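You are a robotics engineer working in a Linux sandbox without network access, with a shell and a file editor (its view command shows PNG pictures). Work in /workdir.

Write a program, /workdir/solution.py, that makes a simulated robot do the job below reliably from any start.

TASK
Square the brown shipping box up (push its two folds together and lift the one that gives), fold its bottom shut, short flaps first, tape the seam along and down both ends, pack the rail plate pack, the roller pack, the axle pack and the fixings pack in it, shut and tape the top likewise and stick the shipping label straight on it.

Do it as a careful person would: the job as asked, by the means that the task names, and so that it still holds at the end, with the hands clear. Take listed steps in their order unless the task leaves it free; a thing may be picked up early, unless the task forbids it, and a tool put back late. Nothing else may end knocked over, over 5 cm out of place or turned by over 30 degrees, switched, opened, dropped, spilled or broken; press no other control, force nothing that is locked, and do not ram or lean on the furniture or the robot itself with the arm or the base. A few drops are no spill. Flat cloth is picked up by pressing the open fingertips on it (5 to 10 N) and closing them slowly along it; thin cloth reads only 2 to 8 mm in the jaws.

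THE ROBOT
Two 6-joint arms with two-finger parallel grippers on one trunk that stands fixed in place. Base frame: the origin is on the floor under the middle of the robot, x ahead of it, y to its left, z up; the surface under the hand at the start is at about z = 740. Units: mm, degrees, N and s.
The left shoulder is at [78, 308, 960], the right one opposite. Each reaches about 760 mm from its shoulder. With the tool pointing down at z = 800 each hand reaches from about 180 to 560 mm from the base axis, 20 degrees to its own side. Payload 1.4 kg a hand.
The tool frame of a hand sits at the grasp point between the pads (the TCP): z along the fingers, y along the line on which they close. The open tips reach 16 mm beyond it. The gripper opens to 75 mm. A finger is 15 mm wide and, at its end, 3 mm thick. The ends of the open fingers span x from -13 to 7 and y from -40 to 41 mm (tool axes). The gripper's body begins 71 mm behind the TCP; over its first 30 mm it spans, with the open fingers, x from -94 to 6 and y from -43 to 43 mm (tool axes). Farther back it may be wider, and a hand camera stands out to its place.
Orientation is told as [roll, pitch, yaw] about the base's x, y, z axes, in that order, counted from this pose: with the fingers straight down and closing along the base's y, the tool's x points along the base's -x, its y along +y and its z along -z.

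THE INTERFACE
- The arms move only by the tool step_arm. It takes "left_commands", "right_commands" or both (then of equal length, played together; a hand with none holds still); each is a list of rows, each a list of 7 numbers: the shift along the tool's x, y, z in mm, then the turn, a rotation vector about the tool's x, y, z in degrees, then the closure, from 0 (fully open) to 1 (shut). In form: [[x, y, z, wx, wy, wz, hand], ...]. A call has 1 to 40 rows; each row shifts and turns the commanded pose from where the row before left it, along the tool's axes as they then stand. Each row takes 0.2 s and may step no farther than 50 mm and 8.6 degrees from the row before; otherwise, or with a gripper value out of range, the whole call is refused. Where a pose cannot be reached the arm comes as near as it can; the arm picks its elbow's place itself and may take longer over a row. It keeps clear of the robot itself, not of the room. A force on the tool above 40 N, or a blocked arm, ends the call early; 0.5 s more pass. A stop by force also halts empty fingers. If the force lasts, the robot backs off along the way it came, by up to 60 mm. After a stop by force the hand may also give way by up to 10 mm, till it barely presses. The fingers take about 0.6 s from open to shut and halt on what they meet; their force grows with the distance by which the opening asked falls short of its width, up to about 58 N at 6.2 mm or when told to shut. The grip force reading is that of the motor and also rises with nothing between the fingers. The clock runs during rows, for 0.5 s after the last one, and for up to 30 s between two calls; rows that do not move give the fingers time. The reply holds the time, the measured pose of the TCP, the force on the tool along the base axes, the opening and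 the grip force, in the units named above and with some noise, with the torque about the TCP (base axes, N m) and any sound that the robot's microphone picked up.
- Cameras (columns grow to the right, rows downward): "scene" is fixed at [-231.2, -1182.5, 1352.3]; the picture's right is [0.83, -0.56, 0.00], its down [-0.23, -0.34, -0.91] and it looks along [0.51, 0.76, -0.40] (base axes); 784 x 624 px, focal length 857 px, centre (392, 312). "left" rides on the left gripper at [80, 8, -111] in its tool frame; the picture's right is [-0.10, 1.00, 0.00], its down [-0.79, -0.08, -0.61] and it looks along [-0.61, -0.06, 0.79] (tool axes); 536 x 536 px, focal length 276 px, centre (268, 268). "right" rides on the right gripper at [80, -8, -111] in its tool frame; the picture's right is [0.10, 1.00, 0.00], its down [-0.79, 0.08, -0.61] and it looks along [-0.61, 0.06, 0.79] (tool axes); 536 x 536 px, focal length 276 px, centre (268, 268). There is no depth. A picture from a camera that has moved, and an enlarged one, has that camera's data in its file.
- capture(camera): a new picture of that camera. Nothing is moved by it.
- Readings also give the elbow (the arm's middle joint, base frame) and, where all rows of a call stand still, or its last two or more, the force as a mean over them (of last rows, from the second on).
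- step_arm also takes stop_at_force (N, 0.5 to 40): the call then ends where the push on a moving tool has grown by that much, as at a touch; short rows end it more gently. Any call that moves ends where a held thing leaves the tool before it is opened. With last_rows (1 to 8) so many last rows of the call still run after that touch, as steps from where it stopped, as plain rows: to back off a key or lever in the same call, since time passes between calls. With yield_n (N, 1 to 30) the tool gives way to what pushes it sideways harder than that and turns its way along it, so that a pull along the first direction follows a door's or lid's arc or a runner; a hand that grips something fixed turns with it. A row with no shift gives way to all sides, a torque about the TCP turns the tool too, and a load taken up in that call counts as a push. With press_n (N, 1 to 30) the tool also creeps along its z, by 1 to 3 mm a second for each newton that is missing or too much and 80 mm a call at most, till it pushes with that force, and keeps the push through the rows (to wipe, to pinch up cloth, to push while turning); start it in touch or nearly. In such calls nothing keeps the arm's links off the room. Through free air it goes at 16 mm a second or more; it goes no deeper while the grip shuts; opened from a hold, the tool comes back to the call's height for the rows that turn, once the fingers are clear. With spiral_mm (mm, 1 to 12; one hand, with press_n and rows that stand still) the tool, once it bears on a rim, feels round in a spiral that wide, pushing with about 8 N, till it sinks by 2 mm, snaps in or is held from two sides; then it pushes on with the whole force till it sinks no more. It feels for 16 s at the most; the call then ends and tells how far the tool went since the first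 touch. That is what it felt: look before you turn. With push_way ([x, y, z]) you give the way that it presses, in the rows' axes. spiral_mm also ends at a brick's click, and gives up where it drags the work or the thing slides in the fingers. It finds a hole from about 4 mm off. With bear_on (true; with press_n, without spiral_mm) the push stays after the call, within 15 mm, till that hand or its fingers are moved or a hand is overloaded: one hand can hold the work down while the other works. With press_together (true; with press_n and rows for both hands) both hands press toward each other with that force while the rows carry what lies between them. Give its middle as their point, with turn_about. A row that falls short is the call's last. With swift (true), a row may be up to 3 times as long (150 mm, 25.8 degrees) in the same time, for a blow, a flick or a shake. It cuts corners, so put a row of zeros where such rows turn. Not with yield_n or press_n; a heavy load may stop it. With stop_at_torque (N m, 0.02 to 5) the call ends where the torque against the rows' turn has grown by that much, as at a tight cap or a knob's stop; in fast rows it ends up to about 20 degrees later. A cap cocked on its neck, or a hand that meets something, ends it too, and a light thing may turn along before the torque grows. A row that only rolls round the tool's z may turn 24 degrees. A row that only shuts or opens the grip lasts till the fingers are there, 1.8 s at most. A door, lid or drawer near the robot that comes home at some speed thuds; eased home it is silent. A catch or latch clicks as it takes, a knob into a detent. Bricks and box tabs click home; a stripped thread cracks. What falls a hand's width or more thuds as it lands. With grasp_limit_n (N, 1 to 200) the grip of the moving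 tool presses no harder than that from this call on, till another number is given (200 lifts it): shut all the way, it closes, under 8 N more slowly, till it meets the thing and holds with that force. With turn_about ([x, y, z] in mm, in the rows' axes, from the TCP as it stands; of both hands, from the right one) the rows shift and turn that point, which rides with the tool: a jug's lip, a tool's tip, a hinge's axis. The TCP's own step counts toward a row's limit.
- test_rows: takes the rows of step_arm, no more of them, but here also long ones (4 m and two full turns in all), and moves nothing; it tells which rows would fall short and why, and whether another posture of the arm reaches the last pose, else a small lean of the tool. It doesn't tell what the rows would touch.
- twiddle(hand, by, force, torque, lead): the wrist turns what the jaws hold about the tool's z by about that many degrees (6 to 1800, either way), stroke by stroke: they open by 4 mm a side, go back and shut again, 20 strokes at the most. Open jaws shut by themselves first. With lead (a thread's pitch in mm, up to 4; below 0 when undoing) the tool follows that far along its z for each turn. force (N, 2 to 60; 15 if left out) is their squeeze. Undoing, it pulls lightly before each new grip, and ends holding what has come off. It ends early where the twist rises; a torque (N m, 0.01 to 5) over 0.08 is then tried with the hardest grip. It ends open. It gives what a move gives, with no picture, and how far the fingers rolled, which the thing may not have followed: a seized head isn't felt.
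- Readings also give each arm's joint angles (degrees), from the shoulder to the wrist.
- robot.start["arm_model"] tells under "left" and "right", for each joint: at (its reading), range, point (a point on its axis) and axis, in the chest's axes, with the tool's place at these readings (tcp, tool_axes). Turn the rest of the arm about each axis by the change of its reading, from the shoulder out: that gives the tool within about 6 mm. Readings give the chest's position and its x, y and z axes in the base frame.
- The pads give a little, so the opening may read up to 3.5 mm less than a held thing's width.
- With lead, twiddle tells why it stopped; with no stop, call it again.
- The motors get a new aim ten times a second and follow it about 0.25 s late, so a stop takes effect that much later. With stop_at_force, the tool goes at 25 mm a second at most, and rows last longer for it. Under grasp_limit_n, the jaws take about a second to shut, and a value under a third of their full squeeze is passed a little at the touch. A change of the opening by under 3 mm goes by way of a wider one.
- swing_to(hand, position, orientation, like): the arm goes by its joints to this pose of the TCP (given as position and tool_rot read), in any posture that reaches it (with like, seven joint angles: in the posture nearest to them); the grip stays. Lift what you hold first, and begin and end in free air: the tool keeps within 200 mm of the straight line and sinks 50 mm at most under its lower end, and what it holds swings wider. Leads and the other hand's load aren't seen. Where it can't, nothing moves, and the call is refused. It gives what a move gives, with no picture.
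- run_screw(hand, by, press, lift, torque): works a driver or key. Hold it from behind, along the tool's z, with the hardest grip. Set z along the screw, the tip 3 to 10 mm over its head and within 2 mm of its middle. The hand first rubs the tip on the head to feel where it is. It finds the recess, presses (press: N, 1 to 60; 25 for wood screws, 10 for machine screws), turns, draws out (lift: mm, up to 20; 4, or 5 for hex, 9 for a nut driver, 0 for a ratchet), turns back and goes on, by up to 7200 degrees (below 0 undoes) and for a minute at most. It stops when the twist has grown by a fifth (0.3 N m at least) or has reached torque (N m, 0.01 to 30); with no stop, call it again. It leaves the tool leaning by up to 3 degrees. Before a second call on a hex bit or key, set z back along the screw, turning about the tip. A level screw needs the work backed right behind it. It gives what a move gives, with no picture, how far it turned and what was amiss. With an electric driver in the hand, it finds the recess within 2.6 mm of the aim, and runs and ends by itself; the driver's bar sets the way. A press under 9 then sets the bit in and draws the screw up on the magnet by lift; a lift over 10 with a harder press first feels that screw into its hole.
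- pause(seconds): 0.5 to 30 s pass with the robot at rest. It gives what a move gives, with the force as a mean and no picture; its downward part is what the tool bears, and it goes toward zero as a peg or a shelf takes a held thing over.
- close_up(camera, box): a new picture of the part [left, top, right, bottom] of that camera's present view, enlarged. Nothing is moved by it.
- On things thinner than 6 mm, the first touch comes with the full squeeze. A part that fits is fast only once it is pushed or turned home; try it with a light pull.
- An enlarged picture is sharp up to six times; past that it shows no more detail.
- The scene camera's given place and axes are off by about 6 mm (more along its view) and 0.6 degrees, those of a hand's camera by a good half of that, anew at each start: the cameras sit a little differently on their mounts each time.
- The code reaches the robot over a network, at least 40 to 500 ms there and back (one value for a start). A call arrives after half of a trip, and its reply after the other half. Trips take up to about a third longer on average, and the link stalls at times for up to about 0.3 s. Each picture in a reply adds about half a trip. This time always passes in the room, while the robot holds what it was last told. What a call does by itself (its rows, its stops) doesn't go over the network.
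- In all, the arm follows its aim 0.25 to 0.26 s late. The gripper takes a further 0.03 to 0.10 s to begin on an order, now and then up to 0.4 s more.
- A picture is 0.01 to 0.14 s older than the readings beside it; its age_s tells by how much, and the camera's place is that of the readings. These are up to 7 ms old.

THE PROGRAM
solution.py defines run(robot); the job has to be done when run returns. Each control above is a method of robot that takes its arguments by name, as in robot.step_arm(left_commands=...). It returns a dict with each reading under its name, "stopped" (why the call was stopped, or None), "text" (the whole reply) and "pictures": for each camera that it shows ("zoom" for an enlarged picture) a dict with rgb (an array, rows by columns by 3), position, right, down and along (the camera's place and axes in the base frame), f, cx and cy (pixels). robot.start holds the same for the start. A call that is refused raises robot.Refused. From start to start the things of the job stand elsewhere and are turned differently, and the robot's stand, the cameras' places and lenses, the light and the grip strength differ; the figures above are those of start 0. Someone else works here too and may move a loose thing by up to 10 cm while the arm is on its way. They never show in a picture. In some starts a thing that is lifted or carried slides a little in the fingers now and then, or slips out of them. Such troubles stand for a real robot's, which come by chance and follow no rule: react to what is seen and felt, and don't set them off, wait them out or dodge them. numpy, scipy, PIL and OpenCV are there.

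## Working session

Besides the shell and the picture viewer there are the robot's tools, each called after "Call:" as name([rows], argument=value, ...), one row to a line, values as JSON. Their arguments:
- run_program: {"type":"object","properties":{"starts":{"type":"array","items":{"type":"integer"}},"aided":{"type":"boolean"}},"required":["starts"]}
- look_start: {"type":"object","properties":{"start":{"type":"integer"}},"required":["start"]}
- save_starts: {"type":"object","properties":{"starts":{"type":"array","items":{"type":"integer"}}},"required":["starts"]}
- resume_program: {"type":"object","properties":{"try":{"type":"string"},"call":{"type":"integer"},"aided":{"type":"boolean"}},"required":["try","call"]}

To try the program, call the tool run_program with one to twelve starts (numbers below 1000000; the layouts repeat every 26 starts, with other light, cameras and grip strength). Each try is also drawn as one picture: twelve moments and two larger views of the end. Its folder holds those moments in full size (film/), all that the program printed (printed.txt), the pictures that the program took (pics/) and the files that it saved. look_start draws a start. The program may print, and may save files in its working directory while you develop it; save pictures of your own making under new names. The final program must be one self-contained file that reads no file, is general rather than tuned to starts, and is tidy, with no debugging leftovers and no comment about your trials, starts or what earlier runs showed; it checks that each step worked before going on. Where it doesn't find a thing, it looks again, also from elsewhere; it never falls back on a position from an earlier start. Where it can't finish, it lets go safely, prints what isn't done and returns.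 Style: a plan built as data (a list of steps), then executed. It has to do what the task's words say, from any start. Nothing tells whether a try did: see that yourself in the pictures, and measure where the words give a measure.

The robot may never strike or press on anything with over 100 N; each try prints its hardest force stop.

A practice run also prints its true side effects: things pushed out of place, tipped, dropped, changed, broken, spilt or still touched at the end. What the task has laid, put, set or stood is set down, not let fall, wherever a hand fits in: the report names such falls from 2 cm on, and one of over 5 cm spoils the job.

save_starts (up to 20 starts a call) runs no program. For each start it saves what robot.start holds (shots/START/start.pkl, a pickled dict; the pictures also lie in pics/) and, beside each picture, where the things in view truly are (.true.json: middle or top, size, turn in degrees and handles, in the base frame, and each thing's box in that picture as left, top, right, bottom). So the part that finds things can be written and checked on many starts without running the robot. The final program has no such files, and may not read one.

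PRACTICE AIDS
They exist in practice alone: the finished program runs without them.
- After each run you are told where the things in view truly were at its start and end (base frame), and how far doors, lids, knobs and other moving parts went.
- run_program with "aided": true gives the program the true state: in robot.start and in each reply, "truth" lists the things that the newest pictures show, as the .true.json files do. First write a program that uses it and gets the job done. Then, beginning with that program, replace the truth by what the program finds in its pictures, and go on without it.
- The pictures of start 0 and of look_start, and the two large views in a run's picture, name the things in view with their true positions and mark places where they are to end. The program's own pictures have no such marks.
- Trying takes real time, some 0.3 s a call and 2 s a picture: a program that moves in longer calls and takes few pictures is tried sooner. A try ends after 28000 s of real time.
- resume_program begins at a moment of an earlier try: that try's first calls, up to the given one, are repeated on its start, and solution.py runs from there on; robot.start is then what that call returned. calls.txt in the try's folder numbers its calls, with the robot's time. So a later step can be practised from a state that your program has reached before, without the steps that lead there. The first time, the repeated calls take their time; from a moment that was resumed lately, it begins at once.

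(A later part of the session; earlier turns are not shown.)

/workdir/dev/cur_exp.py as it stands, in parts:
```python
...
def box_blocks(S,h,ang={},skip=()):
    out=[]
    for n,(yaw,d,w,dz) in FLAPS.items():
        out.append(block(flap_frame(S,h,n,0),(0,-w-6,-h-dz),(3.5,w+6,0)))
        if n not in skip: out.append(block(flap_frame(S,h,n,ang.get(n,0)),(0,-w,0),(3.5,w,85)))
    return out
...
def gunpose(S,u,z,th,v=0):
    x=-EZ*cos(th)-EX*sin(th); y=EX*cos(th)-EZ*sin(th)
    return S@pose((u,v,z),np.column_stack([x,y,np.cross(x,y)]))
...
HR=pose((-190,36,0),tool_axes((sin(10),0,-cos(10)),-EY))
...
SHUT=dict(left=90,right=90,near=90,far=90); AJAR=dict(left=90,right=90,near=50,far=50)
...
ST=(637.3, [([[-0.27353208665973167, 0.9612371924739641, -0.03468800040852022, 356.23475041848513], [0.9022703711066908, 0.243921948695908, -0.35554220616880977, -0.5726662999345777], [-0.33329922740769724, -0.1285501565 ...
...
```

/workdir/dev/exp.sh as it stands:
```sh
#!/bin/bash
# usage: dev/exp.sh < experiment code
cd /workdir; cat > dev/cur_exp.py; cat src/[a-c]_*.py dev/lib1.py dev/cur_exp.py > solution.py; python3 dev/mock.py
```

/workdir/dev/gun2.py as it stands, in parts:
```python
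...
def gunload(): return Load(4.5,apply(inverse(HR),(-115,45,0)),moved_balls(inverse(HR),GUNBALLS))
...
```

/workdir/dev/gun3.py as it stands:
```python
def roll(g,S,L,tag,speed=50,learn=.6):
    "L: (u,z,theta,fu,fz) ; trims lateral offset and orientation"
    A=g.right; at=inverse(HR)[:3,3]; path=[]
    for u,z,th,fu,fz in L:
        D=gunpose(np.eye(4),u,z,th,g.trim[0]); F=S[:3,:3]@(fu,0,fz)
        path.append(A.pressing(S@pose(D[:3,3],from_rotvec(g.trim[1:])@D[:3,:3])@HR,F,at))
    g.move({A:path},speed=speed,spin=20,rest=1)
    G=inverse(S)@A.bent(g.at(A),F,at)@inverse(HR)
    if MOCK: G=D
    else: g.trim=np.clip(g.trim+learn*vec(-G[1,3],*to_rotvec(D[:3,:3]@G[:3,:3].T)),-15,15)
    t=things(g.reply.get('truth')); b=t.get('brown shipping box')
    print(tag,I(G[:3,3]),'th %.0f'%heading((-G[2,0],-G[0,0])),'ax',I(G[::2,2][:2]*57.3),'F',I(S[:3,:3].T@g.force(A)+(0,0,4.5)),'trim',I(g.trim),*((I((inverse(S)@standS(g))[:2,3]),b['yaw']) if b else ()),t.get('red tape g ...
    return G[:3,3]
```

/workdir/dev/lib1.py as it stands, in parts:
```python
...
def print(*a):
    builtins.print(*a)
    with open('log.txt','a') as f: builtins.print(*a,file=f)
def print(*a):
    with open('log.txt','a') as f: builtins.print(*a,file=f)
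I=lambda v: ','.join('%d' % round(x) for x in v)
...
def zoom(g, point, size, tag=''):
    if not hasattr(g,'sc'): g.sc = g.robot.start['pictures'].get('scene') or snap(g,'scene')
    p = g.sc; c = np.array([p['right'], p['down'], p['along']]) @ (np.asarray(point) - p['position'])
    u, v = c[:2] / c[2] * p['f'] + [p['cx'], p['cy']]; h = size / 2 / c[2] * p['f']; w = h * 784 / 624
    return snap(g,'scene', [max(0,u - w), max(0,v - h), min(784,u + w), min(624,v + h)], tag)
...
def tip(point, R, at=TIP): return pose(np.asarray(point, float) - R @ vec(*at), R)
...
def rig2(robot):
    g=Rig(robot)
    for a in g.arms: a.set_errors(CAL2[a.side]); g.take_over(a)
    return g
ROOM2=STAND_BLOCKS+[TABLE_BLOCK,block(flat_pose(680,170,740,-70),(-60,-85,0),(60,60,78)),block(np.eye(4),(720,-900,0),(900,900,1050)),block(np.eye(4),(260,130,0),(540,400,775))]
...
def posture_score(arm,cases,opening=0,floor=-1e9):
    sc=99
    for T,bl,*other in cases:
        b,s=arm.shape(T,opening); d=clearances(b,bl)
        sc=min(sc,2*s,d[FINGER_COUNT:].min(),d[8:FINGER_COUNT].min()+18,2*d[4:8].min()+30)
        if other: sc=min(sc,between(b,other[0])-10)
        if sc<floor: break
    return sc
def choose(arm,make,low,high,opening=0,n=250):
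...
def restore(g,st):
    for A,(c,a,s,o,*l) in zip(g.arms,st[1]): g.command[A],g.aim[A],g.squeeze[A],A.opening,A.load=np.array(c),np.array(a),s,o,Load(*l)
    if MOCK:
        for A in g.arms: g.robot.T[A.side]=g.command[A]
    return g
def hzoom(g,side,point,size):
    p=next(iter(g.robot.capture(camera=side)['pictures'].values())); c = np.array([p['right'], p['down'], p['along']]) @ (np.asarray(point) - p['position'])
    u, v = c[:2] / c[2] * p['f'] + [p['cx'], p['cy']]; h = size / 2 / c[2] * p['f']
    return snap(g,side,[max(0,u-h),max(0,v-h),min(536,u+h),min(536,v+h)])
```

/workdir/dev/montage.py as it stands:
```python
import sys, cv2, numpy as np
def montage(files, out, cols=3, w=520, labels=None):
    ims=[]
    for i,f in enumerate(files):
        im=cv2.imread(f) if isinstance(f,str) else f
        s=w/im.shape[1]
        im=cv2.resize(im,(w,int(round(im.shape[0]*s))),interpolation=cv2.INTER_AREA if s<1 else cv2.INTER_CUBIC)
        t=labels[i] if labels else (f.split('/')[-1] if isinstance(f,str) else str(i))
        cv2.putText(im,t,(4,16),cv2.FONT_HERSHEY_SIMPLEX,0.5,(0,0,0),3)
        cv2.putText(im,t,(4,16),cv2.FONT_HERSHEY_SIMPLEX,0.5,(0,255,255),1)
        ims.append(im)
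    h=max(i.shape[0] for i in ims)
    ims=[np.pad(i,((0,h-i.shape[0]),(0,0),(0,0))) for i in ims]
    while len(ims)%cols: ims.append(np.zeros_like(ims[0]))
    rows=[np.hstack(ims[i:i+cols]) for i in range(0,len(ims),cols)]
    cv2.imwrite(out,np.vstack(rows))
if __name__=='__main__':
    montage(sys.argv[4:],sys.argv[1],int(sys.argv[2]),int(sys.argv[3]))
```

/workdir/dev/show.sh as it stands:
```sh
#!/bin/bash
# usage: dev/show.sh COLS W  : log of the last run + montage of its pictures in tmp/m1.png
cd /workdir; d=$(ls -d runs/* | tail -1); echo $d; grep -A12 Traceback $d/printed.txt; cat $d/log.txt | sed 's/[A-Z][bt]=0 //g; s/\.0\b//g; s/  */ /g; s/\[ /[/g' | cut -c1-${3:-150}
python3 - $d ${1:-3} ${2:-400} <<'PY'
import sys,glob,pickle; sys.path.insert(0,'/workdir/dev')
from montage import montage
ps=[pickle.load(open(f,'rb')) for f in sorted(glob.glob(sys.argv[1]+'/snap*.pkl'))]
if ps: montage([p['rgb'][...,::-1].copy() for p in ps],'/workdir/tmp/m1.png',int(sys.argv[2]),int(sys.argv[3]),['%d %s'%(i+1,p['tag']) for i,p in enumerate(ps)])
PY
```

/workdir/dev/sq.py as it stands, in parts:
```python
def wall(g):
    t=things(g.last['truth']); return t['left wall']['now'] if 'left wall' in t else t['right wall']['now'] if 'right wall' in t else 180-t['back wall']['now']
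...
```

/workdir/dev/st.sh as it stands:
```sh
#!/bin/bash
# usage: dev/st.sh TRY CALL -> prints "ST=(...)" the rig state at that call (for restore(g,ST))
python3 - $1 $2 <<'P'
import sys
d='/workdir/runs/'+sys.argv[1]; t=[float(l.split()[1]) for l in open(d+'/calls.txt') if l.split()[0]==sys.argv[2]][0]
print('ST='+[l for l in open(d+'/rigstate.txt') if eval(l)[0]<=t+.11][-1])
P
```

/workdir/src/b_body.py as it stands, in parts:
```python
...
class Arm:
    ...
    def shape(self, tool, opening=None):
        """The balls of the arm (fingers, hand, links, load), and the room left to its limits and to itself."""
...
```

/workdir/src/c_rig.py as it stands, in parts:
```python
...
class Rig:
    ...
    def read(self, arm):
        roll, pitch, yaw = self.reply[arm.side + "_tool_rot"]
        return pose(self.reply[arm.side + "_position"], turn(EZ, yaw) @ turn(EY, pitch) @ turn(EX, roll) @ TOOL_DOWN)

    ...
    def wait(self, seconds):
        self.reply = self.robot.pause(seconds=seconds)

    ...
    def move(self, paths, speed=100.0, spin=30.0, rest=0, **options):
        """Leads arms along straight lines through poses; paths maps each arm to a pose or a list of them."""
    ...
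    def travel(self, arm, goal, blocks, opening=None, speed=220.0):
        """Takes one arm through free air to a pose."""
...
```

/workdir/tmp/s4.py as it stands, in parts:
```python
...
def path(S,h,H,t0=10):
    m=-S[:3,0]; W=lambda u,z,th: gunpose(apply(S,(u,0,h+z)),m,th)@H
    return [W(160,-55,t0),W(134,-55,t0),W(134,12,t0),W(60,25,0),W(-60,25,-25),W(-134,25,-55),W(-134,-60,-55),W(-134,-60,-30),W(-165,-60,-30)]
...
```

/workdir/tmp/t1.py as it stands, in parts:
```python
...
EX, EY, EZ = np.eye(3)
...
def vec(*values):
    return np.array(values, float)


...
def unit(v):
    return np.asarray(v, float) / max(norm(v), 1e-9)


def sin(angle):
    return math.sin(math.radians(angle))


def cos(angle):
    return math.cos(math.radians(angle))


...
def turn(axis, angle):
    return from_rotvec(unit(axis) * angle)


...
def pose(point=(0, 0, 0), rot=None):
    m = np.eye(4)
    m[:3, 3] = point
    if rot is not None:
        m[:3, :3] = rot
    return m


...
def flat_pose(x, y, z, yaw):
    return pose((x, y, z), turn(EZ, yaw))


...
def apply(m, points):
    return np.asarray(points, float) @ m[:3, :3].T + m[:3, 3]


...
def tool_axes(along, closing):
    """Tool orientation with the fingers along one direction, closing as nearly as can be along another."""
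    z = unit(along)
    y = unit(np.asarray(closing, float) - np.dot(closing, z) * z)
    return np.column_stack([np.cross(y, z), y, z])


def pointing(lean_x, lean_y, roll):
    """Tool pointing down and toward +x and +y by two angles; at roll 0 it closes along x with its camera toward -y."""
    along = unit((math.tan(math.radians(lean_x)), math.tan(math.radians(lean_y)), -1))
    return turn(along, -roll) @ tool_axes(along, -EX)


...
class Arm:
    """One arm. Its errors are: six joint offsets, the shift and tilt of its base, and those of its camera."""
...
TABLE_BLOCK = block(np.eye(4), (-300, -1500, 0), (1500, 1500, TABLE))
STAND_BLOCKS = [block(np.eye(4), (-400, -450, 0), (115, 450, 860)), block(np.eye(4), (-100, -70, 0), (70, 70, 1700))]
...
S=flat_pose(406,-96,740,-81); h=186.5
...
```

View /workdir/tmp/m1.png

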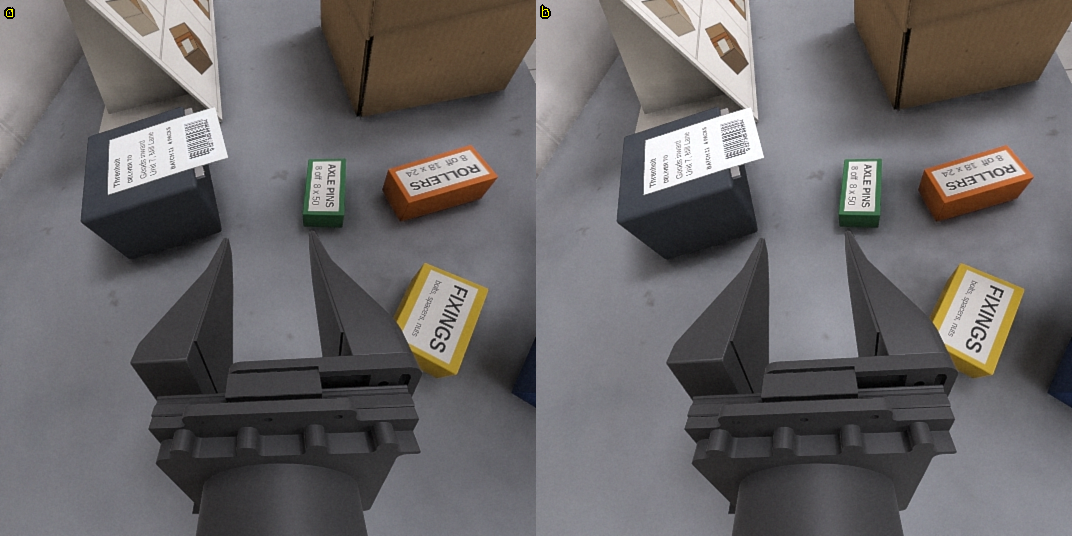

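```bash
cd /workdir; ( cat dev/fl2.py dev/gun2.py dev/gun3.py; dev/st.sh 043_start2 180; cat <<'E'
def run(robot):
    g=restore(rig2(robot),ST); S=flat_pose(404.2,-106,740,-76); h=186.5; g.trim=vec(3,0,1,1); top=h+15.5
    A=g.left; g.move({A:pose((560,200,900),tool_axes((-.0,-1,-.12),(-1,0,0)))}); see=lambda: hzoom(g,'left',apply(S,(-123,0,h-25)),170); see()
    for t in (-45,-38,-30,-20):
        roll(g,S,[(-135.5-max(0,-12-11.5*cos(90+t)+26*sin(90+t)),140,t,.5,0)],'cut'); see()
    roll(g,S,[(-180,140,-20,0,0)],'away'); see()
    roll(g,S,[(-230,190,-30,0,0)],'away'); see(); g.wait(10); see()
E
) | FROM=/workdir/runs/040_start2/last.pkl dev/exp.sh 2>&1 | tail
```

```text
!! call 1 {'left': (-32, 5, array([  9.,  94.,  14., 120., -82., -40.]))}
!! call 2 {'left': (-32, 5, array([  9.,  94.,  14., 120., -82., -40.]))}
!! call 3 {'left': (-32, 3, array([  9.,  94.,  14., 120., -82., -40.]))}
!! call 4 {'left': (-32, 3, array([  9.,  94.,  14., 120., -82., -40.]))}
!! call 5 {'left': (-32, 4, array([  9.,  94.,  14., 120., -82., -40.]))}
!! call 6 {'left': (-32, 5, array([  9.,  94.,  14., 120., -82., -40.]))}
!! call 7 {'left': (-32, 10, array([  9.,  94.,  14., 120., -82., -40.]))}
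```

```bash
cd /workdir; cat >> dev/lib1.py <<'E'
def view_pose(g,A,point,normal,bl,others,dist=300):
    MT=pose((80,-8*A.outward,-111),np.column_stack([(.1*A.outward,1,0),(-.79,.08*A.outward,-.61),(-.61,.06*A.outward,.79)]))
    rng=np.random.default_rng(1); top=(-1e9,None)
    for i in range(3000):
        d=unit(normal+rng.normal(0,.5,3)); c=point+d*dist*rng.uniform(.8,1.5)
        R=tool_axes(-d,rng.normal(size=3))@turn(EX,-rng.uniform(18,30))@turn(EY,rng.uniform(-22,22)); T=pose(c,R)@np.linalg.inv(MT); u,_,v=np.linalg.svd(T[:3,:3]); T[:3,:3]=u@v
        sc=min(30,posture_score(A,[(T,bl,others)],A.opening))+25*(d@normal)
        if sc>top[0]: top=(sc,T)
    print('  best view',round(top[0])); return top[1]
E
python3 - <<'E'
s=open('/workdir/dev/cur_exp.py').read()
s=s.replace("g.move({A:pose((560,200,900),tool_axes((-.0,-1,-.12),(-1,0,0)))});","bl=ROOM2+box_blocks(S,h,SHUT); g.travel(A,view_pose(g,A,apply(S,(-123,0,h-25)),S[:3,:3]@unit((-1,.8,0)),bl,np.vstack([g.right.shape(gunpose(S,*p)@HR)[0] for p in ((-135,140,-55),(-140,140,-20),(-230,190,-30))])),bl);")
open('/workdir/tmp/e.py','w').write(s)
E
FROM=/workdir/runs/040_start2/last.pkl dev/exp.sh < tmp/e.py
```

```text
  best view 54
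```

Call:
resume_program(try="043_start2", call=180, aided=true)

```text
start 2: the program ran to its end; ended at 711 s after 25 calls; force stops 0; side effects: order gun is still touched; picture: runs/044_start2/film.png
truly, at the start (base frame, mm): brown shipping box middle [428.0, -150.0, 742.0], turned -75.0 degrees; rail plate pack middle [421.0, 72.0, 754.0], turned 174.0 degrees; brown shipping box inside top [385.0, -162.0, 828.0], turned -75.0 degrees; roller pack middle [397.0, 161.0, 755.0], turned 19.0 degrees; axle pack middle [502.0, 164.0, 751.0], turned 88.0 degrees; fixings pack middle [419.0, 299.0, 757.0], turned 63.0 degrees; shipping label middle [655.0, 160.0, 815.0], turned -70.0 degrees; brown shipping box left bottom flap middle [332.0, -140.0, 749.0], turned to 0.0 degrees (shut 90.0, open 0.0); brown shipping box front bottom flap middle [338.0, -175.0, 742.0], turned to 0.0 degrees (shut 90.0, open 0.0); brown shipping box left wall middle [419.0, -116.0, 749.0], turned to 2.0 degrees (shut 90.0, open 0.0); brown shipping box left top flap middle [506.0, -93.0, 749.0], turned to 0.0 degrees (shut 90.0, open 0.0); brown shipping box front top flap middle [519.0, -126.0, 742.0], turned to 0.0 degrees (shut 90.0, open 0.0); brown shipping box back bottom flap middle [382.0, -339.0, 752.0], turned to 0.0 degrees (shut 90.0, open 0.0); brown shipping box back wall middle [473.0, -314.0, 752.0], turned to 178.0 degrees (shut 90.0, open 0.0); brown shipping box right bottom flap middle [395.0, -372.0, 745.0], turned to -0.0 degrees (shut 90.0, open 0.0); brown shipping box right wall middle [482.0, -348.0, 745.0], turned to 2.0 degrees (shut 90.0, open 0.0)
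truly, at the end (base frame, mm): brown shipping box middle [321.0, -130.0, 876.0], turned -76.0 degrees; rail plate pack middle [308.0, 291.0, 754.0], turned -122.0 degrees; brown shipping box inside top [405.0, -109.0, 921.0], turned -76.0 degrees; shipping label middle [655.0, 160.0, 815.0], turned -70.0 degrees; red tape gun middle [333.0, 142.0, 1079.0], turned -73.0 degrees; brown shipping box left wall middle [376.0, 6.0, 876.0], turned to 87.7 degrees (shut 90.0, open 0.0); brown shipping box left bottom flap middle [385.0, -36.0, 922.0], turned to 92.0 degrees (shut 90.0, open 0.0); label feeder middle [679.0, 169.0, 777.0], turned -70.0 degrees; brown shipping box left top flap middle [376.0, 6.0, 787.0], turned to -0.0 degrees (shut 90.0, open 0.0); brown shipping box back wall middle [491.0, -94.0, 876.0], turned to 92.3 degrees (shut 90.0, open 0.0); brown shipping box back bottom flap middle [449.0, -105.0, 927.0], turned to 90.1 degrees (shut 90.0, open 0.0); brown shipping box front bottom flap middle [363.0, -120.0, 927.0], turned to 90.3 degrees (shut 90.0, open 0.0); brown shipping box back top flap middle [490.0, -94.0, 783.0], turned to 1.3 degrees (shut 90.0, open 0.0); brown shipping box right bottom flap middle [427.0, -188.0, 923.0], turned to 91.0 degrees (shut 90.0, open 0.0); brown shipping box front top flap middle [322.0, -130.0, 783.0], turned to 0.8 degrees (shut 90.0, open 0.0)
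truly, parts that move: brown shipping box left bottom flap turns from 90 (shut) to 0 (open) degrees: 0 at the start, 0 to 92 on the way, 92 at the end; brown shipping box front bottom flap turns from 90 (shut) to 0 (open) degrees: 0 at the start, 0 to 90.3 on the way, 90.3 at the end; brown shipping box left wall turns from 90 (shut) to 0 (open) degrees: 2 at the start, 2 to 87.7 on the way, 87.7 at the end; brown shipping box left top flap turns from 90 (shut) to 0 (open) degrees: 0 at the start, 0 to 0 on the way, -0 at the end; brown shipping box front top flap turns from 90 (shut) to 0 (open) degrees: 0 at the start, 0 to 0.9 on the way, 0.8 at the end; brown shipping box back bottom flap turns from 90 (shut) to 0 (open) degrees: 0 at the start, 0 to 90.3 on the way, 90.1 at the end; brown shipping box back wall turns from 90 (shut) to 0 (open) degrees: 178 at the start, 92.3 to 178 on the way, 92.3 at the end; brown shipping box right bottom flap turns from 90 (shut) to 0 (open) degrees: -0 at the start, -0 to 91 on the way, 91 at the end
```

```bash
cd /workdir; dev/show.sh 4 300 300 | head -40
```

```text
runs/044_start2
 best view 54
cut -135,2,143 th -44 ax 1,0 F -2,0,1 trim 2,0,0,1 3,0 -76 91
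cut -136,3,144 th -38 ax 0,0 F -1,1,0 trim 0,0,0,0 3,0 -76 91
cut -139,2,145 th -30 ax 0,0 F -1,0,0 trim -1,-1,0,0 3,0 -76 91
cut -144,1,145 th -20 ax 0,0 F -2,0,1 trim -2,-1,0,0 3,0 -76 91
away -183,1,147 th -19 ax 1,0 F 1,0,0 trim -2,-1,-1,0 3,0 -76 91
away -233,0,196 th -29 ax 0,0 F 1,0,0 trim -2,-1,-1,0 3,0 -76 91
```

View /workdir/tmp/m1.png

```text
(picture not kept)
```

```bash
cd /workdir
ls runs/044_start2/film runs/044_start2/pics | tr '\n' ' '; python3 - <<'E'
import glob,sys,cv2,pickle; sys.path.insert(0,'dev')
from montage import montage
fs=sorted(glob.glob('runs/044_start2/film/*.png'))[-2:]
a=cv2.imread(sorted(glob.glob('runs/044_start2/pics/*zoom.png'))[-1])[::-1,::-1][80:240,0:400]
montage([cv2.imread(f) for f in fs]+[a.copy()],'tmp/m1.png',3,520,['a','b','c'])
print(list(pickle.load(open('runs/040_start2/last.pkl','rb')).keys()))
E
```

```text
runs/044_start2/film: 00_637s.png 01_637s.png 02_672s.png 03_672s.png 04_672s.png 05_672s.png 06_711s.png 07_711s.png 08_711s.png 09_711s.png 10_711s.png 11_711s.png  runs/044_start2/pics: 230_left.json 230_left.png 231_zoom.json 231_zoom.png 233_left.json 233_left.png 234_zoom.json 234_zoom.png 236_left.json 236_left.png 237_zoom.json 237_zoom.png 239_left.json 239_left.png 240_zoom.json 240_zoom.png 242_left.json 242_left.png 243_zoom.json 243_zoom.png 245_left.json 245_left.png 246_zoom.json 246_zoom.png 248_left.json 248_left.png 249_zoom.json 249_zoom.png 252_left.json 252_left.png 253_zoom.json 253_zoom.png ['stopped', 'text', 'time', 'left_position', 'left_tool_rot', 'left_wrist_force', 'left_mean force', 'left_wrist_torque', 'left_width', 'left_finger_force', 'left_joint angles', 'left_elbow', 'right_position', 'right_tool_rot', 'right_wrist_force', 'right_mean force', 'right_wrist_torque', 'right_width',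 'right_finger_force', 'right_joint angles', 'right_elbow', "right joints allow a turn about the tool's z of", 'chest position', 'chest axes', 'stops so far', 'truth']
```

View /workdir/tmp/m1.png

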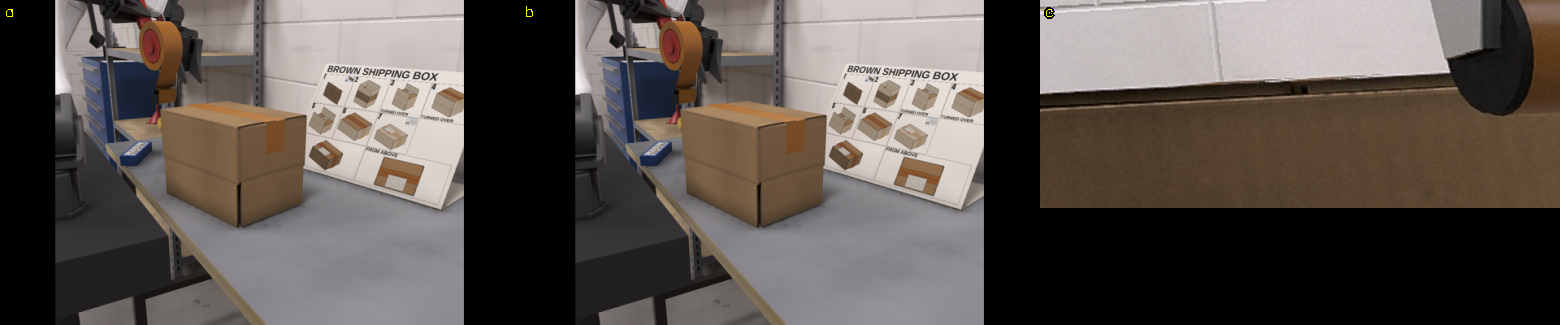

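```bash
cd /workdir; cat src/[a-c]_*.py dev/lib1.py dev/fl2.py dev/gun2.py > tmp/t1.py; cat >> tmp/t1.py <<'E'
import sys,time
pr=builtins.print; print=lambda *a:0
room=STAND_BLOCKS+[TABLE_BLOCK]
L,R=Arm('left'),Arm('right'); R.load=gunload(); R.opening=22
def strokeposes(S,h):
    top=h+15.5
    return [gunpose(S,*p)@HR for p in ((150,top-70,10),(135,top,10),(25,top,5),(-20,top,-12),(-60,top,-30),(-100,top,-45),(-125,top,-52),(-135,top-35,-52),(-135,top-70,-52),(-140,top-70,-28))]
h=float(sys.argv[1])
for x in (390,450):
 for y in (-280,-190,-100,0):
  out=[]
  for yaw in (-110,-95,-80,-65,-50):
    S=flat_pose(x,y,740,yaw); bl=room+box_blocks(S,h,SHUT); sh=[R.shape(T) for T in strokeposes(S,h)]; sp=min(s for b,s in sh)
    if sp<2: out.append('%d:x'%yaw); continue
    res=[]
    for k in (2,6):
        oth=np.vstack([b for b,s in sh[k:]])
        p=choose(L,lambda u,v,a,b,c:[(tip(apply(S,(u,v,h+3.5)),S[:3,:3]@pointing(a,b,c)),bl,oth)],(-110,-80,-30,-60,-180),(110,80,65,65,180),n=150); res.append((choose.score,p))
    out.append('%d:[%d] %d/%d (%s)'%(yaw,sp,res[0][0],res[1][0],I(res[1][1])))
  pr(x,y,' '.join(out))
E
python3 tmp/t1.py 186.5 > tmp/a.txt & python3 tmp/t1.py 105; wait; cat tmp/a.txt
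```

```text
390 -280 -110:[9] 15/27 (-3,-80,41,65,73) -95:[16] 0/2 (75,-29,47,59,-134) -80:[22] 12/17 (-110,80,60,-43,30) -65:[11] 25/39 (-106,80,46,-32,-76) -50:x
390 -190 -110:[3] 16/14 (-86,-72,-8,65,-142) -95:[11] 5/-5 (50,-80,20,64,69) -80:[17] 8/8 (-110,78,56,-32,-66) -65:[24] 39/27 (-83,79,23,-18,40) -50:[12] 42/39 (1,80,33,-31,-4)
390 -100 -110:x -95:[6] 0/2 (-67,-76,55,65,-69) -80:[15] -28/-13 (-13,-46,25,7,-180) -65:[23] 36/36 (-110,80,53,-38,33) -50:[29] 42/44 (-76,76,21,-34,23)
390 0 -110:x -95:x -80:x -65:[21] -13/-13 (-109,80,65,-45,58) -50:[31] 8/8 (-110,80,48,-39,46)
450 -280 -110:[14] 22/33 (8,-80,21,65,76) -95:[22] 18/20 (96,-69,65,65,-132) -80:[31] -4/-1 (-110,80,65,-34,24) -65:[16] 38/7 (-36,80,44,-12,32) -50:x
450 -190 -110:[3] 1/15 (-2,-80,46,65,96) -95:[16] 13/16 (110,-46,34,64,-141) -80:[25] -19/-19 (-89,72,37,9,52) -65:[30] 38/38 (-110,80,62,-49,-96) -50:[16] 41/33 (-33,80,35,-32,10)
450 -100 -110:x -95:x -80:[21] -36/-5 (47,-45,30,6,176) -65:[30] 28/21 (-65,79,58,-29,-85) -50:[28] 41/43 (-96,80,25,-34,26)
450 0 -110:x -95:x -80:x -65:[27] -24/-14 (-66,-79,12,12,-180) -50:[38] 36/28 (-89,80,41,-25,43)
390 -280 -110:[9] 10/24 (-16,-63,28,64,81) -95:[16] 0/3 (-39,-19,-6,65,-160) -80:[22] 15/15 (-110,80,64,-46,10) -65:[21] 39/40 (-110,80,55,-45,-102) -50:[11] 41/38 (-94,78,38,-60,180)
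390 -190 -110:x -95:[11] 7/6 (-9,-80,65,65,-88) -80:[17] -6/-6 (-110,80,65,-37,12) -65:[24] 39/33 (-101,80,50,-33,-74) -50:[23] 42/37 (-13,80,45,-49,-29)
390 -100 -110:x -95:x -80:[15] -8/-16 (29,34,-17,64,-129) -65:[23] 23/12 (-110,50,45,-40,41) -50:[31] 41/42 (-103,80,39,-57,33)
390 0 -110:x -95:x -80:x -65:[21] -18/-15 (-110,77,58,-38,71) -50:[31] 14/-1 (-55,-80,29,-5,-98)
450 -280 -110:[14] 16/21 (-10,-75,32,65,79) -95:[22] 7/15 (-63,-54,-11,65,-156) -80:[31] -8/-8 (-110,80,65,-14,-23) -65:[26] 38/38 (-110,80,63,-40,-83) -50:[12] 41/41 (-110,80,50,-47,-115)
450 -190 -110:x -95:[16] 7/7 (110,-31,32,65,-145) -80:[25] -9/-19 (-110,64,60,-47,56) -65:[34] 32/32 (-110,80,65,-52,4) -50:[26] 40/28 (-5,80,57,-60,180)
450 -100 -110:x -95:x -80:[21] -5/-24 (-27,-9,14,19,180) -65:[30] 4/4 (-110,80,59,-34,32) -50:[36] 39/7 (21,69,65,-52,177)
450 0 -110:x -95:x -80:x -65:[21] -14/-6 (54,-8,-14,65,-164) -50:[38] 26/13 (-101,48,44,-39,34)
```

```bash
cd /workdir
cat dev/sq.py dev/qt.py; grep -n "def carry" -A14 dev/fl.py; grep -n "def push" -A8 dev/lib0.py; grep -n "def tilted\|def lean" -A5 dev/lib0.py src_old/a_geom.py
```

```text
def wall(g):
    t=things(g.last['truth']); return t['left wall']['now'] if 'left wall' in t else t['right wall']['now'] if 'right wall' in t else 180-t['back wall']['now']
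def boxF(g):
    b=things(g.last['truth'])['brown shipping box']; return flat_pose(*b['centre'][:2],740,b['yaw'])

def shift_pack(g,name,to,yaw):
    t=things(g.last['truth'])[name]; x,y,z=t['centre']; a=wrap(t['yaw'],180)
    g.move(left=[D(x,y,840,a),D(x,y,763,a)],lg=0); g.move(lg=1,grasp_limit_n=15)
    g.move(left=[D(x,y,840,a),D(*to,840,yaw),D(*to,764,yaw)]); g.move(lg=0,grasp_limit_n=200); g.move(left=D(*to,860,yaw))
def square(g,lean=.35):
    F=boxF(g); Q=F[:3,:3]
    P=lambda u,v,z: apply(F,(u,v,z))
    RL=Q@tool_axes((sin(35),0.2,-cos(35)),(-1,0,0)); RR=Q@tool_axes((0,lean,-1),(-1,0,0))
    g.move(left=tip(P(-150,0,70),RL),right=tip(P(312,0,70),RR),lg=1,rg=1)
    g.move(left=tip(P(-150,0,-12),RL),right=tip(P(312,0,-12),RR),speed=60)
    zl=apply(g.at('left'),(-3,0,16))[2]-740; zr=apply(g.at('right'),(-3,0,16))[2]-740
    g.move(left=tip(P(-132,0,zl+3),RL),right=tip(P(312,0,zr+1),RR),speed=60)
    def L(f): return push('left',tip(P(-132,0,zl),RL),Q@(f*.8,0,-8))
    def R(a,f): return push('right',tip(P(116+170*cos(a),0,zr+170*sin(a)-np.interp(a,[20,70],[0,18])),RR),Q@(-f,0,0))
    for f in (0,12): g.move(left=L(f),right=R(0,f),speed=60)
    for f in (14,18,22,26):
        g.move(left=L(f),right=R(8,f),speed=60,tag='f%d'%f); state(g)
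        if wall(g)>4: break
    else: print('not opened')
    ff=lambda a: np.interp(a,[0,15,30,50,70],[f,f*.9,11,6,3]); A=np.arange(10,75,5)
    g.move(left=[L(ff(a)) for a in A],right=[R(a,ff(a)) for a in A],speed=80); state(g)
    g.move(right=[R(a,0) for a in range(70,0,-5)],speed=60); state(g)
    g.move(left=[shifted(g.aim['left'],Q@(-30,0,30)),shifted(g.aim['left'],Q@(-40,0,80))],right=shifted(g.aim['right'],Q@(20,0,50))); state(g)
def bend(g,plan,tl=58,lean=.35):
    F=boxF(g); Q=F[:3,:3]; a0=wall(g)
    P=lambda u,v,z: apply(F,(u,v,z))
    RL=Q@tool_axes((sin(tl),0.3,-cos(tl)),(-1,0,0)); RR=Q@tool_axes((0,lean,-1),(-1,0,0))
    R=lambda a,o=0,up=0: push('right',tip(P(110+o+170*cos(a),0,170*sin(a)-20),RR),Q@(-(up and np.interp(a,[10,20,30,60],[0,12,11,2])),0,0))
    g.move(left=[tip(P(-150,0,70),RL),tip(P(-142,0,30),RL),tip(P(-142,0,-10),RL)],right=[R(a0,40),R(a0,20),R(a0)],lg=1,rg=1,speed=100,tag='back')
    out=[]
    for a1 in plan:
        if a1<0: g.last=g.robot.pause(seconds=-a1)
        else:
            A=np.linspace(a0,a1,int(abs(a1-a0)/5)+2)[1:]; up=a1>a0 and a1<85; a0=a1
            g.move(right=[R(a,0,up) for a in A],speed=80,rest=2)
        out.append('%d:%.1f'%(a1,wall(g)))
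    print(*out)
def overbend(g,top=135,hold=25,lean=.2):
    F=boxF(g); Q=F[:3,:3]; a0=wall(g)
    P=lambda u,v,z: apply(F,(u,v,z))
    RL=Q@tool_axes((sin(42),0.15,-cos(42)),(-1,0,0))
    def R(a,o=0,dn=0):
        t=np.interp(a,[50,100],[20,0]); RR=Q@tool_axes((-sin(t),0,-cos(t)),(0,-1,0))
        return tip(P(124+o+170*cos(a),0,4+170*sin(a)-dn),RR,(-26,0,-4))
    g.move(left=[tip(P(-160,0,70),RL),tip(P(-140,0,30),RL),tip(P(-140,0,-4),RL)],right=[R(a0,60,-30),R(a0,25),R(a0,10)],lg=1,rg=.2,speed=100,tag='back')
    g.move(right=[R(a,-12,np.interp(a,[70,100],[5,18])) for a in np.linspace(a0,100,8)],speed=80,tag='100'); state(g); g.snap('scene')
    g.move(left=[tip(P(-160,0,25),RL),tip(P(-270,0,90),RL)]); state(g)
    g.move(right=[R(a,-8,18) for a in np.linspace(100,top,6)],speed=80,tag='top'); state(g); g.snap('scene')
    g.last=g.robot.pause(seconds=hold); state(g)
    g.move(right=[R(a,0,0) for a in np.linspace(top,70,10)]+[R(70,30,-30)],speed=80); state(g); g.snap('scene')
def clamp(side,C,beta,gam,cam,out=0,off=(0,0)):
    # C: frame at the box centre, x along the box to the right, y forward, z up
    s=-1 if side=='left' else 1
    d=vec(0,cos(gam),-sin(gam)); along=-s*EX*cos(beta)+d*sin(beta)
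    x=cam*unit(-s*EX*sin(beta)-d*cos(beta))
    R=np.column_stack([x,np.cross(along,x),along])
    return C@pose(vec(s*(124+out),*off)-R@vec(6*cam,0,16),R)
def quarter(g,x,y,yaw,z0,z1,par=(30,20,1),f=4.5,dx=0,top=178):
    C=lambda a,z: flat_pose(x,y,740+z,yaw)@pose((0,dx*a/90,0),turn(EX,-a)); Q=turn(EZ,yaw)
    RL=Q@tool_axes((cos(38),.2,-sin(38)),(-1,0,0))
    def both(L): return dict(left=[push('left',tip(apply(C(a,z),(-124-o,0,0)),RL),Q@(n,0,0)) for a,z,o,n in L],right=[push('right',clamp('right',C(a,z),*par,o),Q@(-n,0,0)) for a,z,o,n in L])
    g.move(**both([(0,z0+90,40,0),(0,z0,40,0)]),lg=1,rg=0,tag='near')
    g.move(**both([(0,z0,0,0),(0,z0,0,f)]),speed=60,rest=2,tag='clamp'); state(g); g.snap('scene')
    for A in ((0,),(15,30),(45,60),(75,90)):
        g.move(**both([(a,top,0,f) for a in A]),speed=100,spin=25,tag='turned'); state(g)
    g.snap('scene')
    g.move(**both([(90,z1-4,0,f)]),speed=60,tag='down')
    g.move(**both([(90,z1-4,0,0),(90,z1-4,50,0)]),speed=60); state(g); g.snap('scene')
def standC(g,sign=1):
    b=things(g.last['truth'])['brown shipping box']; a=wall(g)
    return flat_pose(*b['centre'],b['yaw'])@pose((85*cos(a),86*sign,0))
17:def carry(g,A,B,z=135,par=(30,22,1),f=8):
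18-    RL=lambda S: S[:3,:3]@tool_axes((cos(45),.2,-sin(45)),(-1,0,0))
19-    def both(L):
20-        out=dict(left=[],right=[])
21-        for t,dz,o,n in L:
22-            S=blend(A,B,t); Q=S[:3,:3]; C=S@pose((0,0,z+dz))
23-            out['left'].append(push('left',tip(apply(C,(-124-o,0,0)),RL(S)),Q@(n,0,0)))
24-            out['right'].append(push('right',clamp('right',C,35,60,1,o),Q@(-n,0,0)))
25-        return out
26-    swing(g,**both([(0,60,50,0),(0,0,40,0)]),lg=1,rg=0,tag='near')
27-    g.move(**both([(0,0,0,0),(0,0,0,f)]),speed=60,rest=2,tag='clamp'); state(g)
28-    g.move(**both([(t,25,0,f) for t in np.linspace(0,1,5)]+[(1,-3,0,f)]),speed=80,spin=20); state(g)
29-    g.move(**both([(1,-3,0,0),(1,0,50,0),(1,90,50,0)]),speed=80); state(g)
30-def longpose(side,S,h,th,r=66,o=0,u=32,beta=60):
31-    s=-1 if side=='left' else 1; k=s
93:def push(side,T,F,at=(-3,0,16)):
94-    q=solve_arm(side,T)[0]
95-    return arm_frames(side,q+np.degrees(joint_torques(side,q,at,np.asarray(F,float))/KP))[0]
96-def jl(g,s):
97-    q=solve_arm(s,g.at(s))[0]; tool,pts,ax=arm_frames(s,q)
98-    tau=joint_torques(s,q,(0,0,0),g.force(s))+ax@g.last[s+'_wrist_torque']
99-    print('       dq',q-solve_arm(s,g.aim[s])[0],'tau',tau)
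100-import itertools
101-def pick(side,make,*ranges,blocks=(),opening=0):
```

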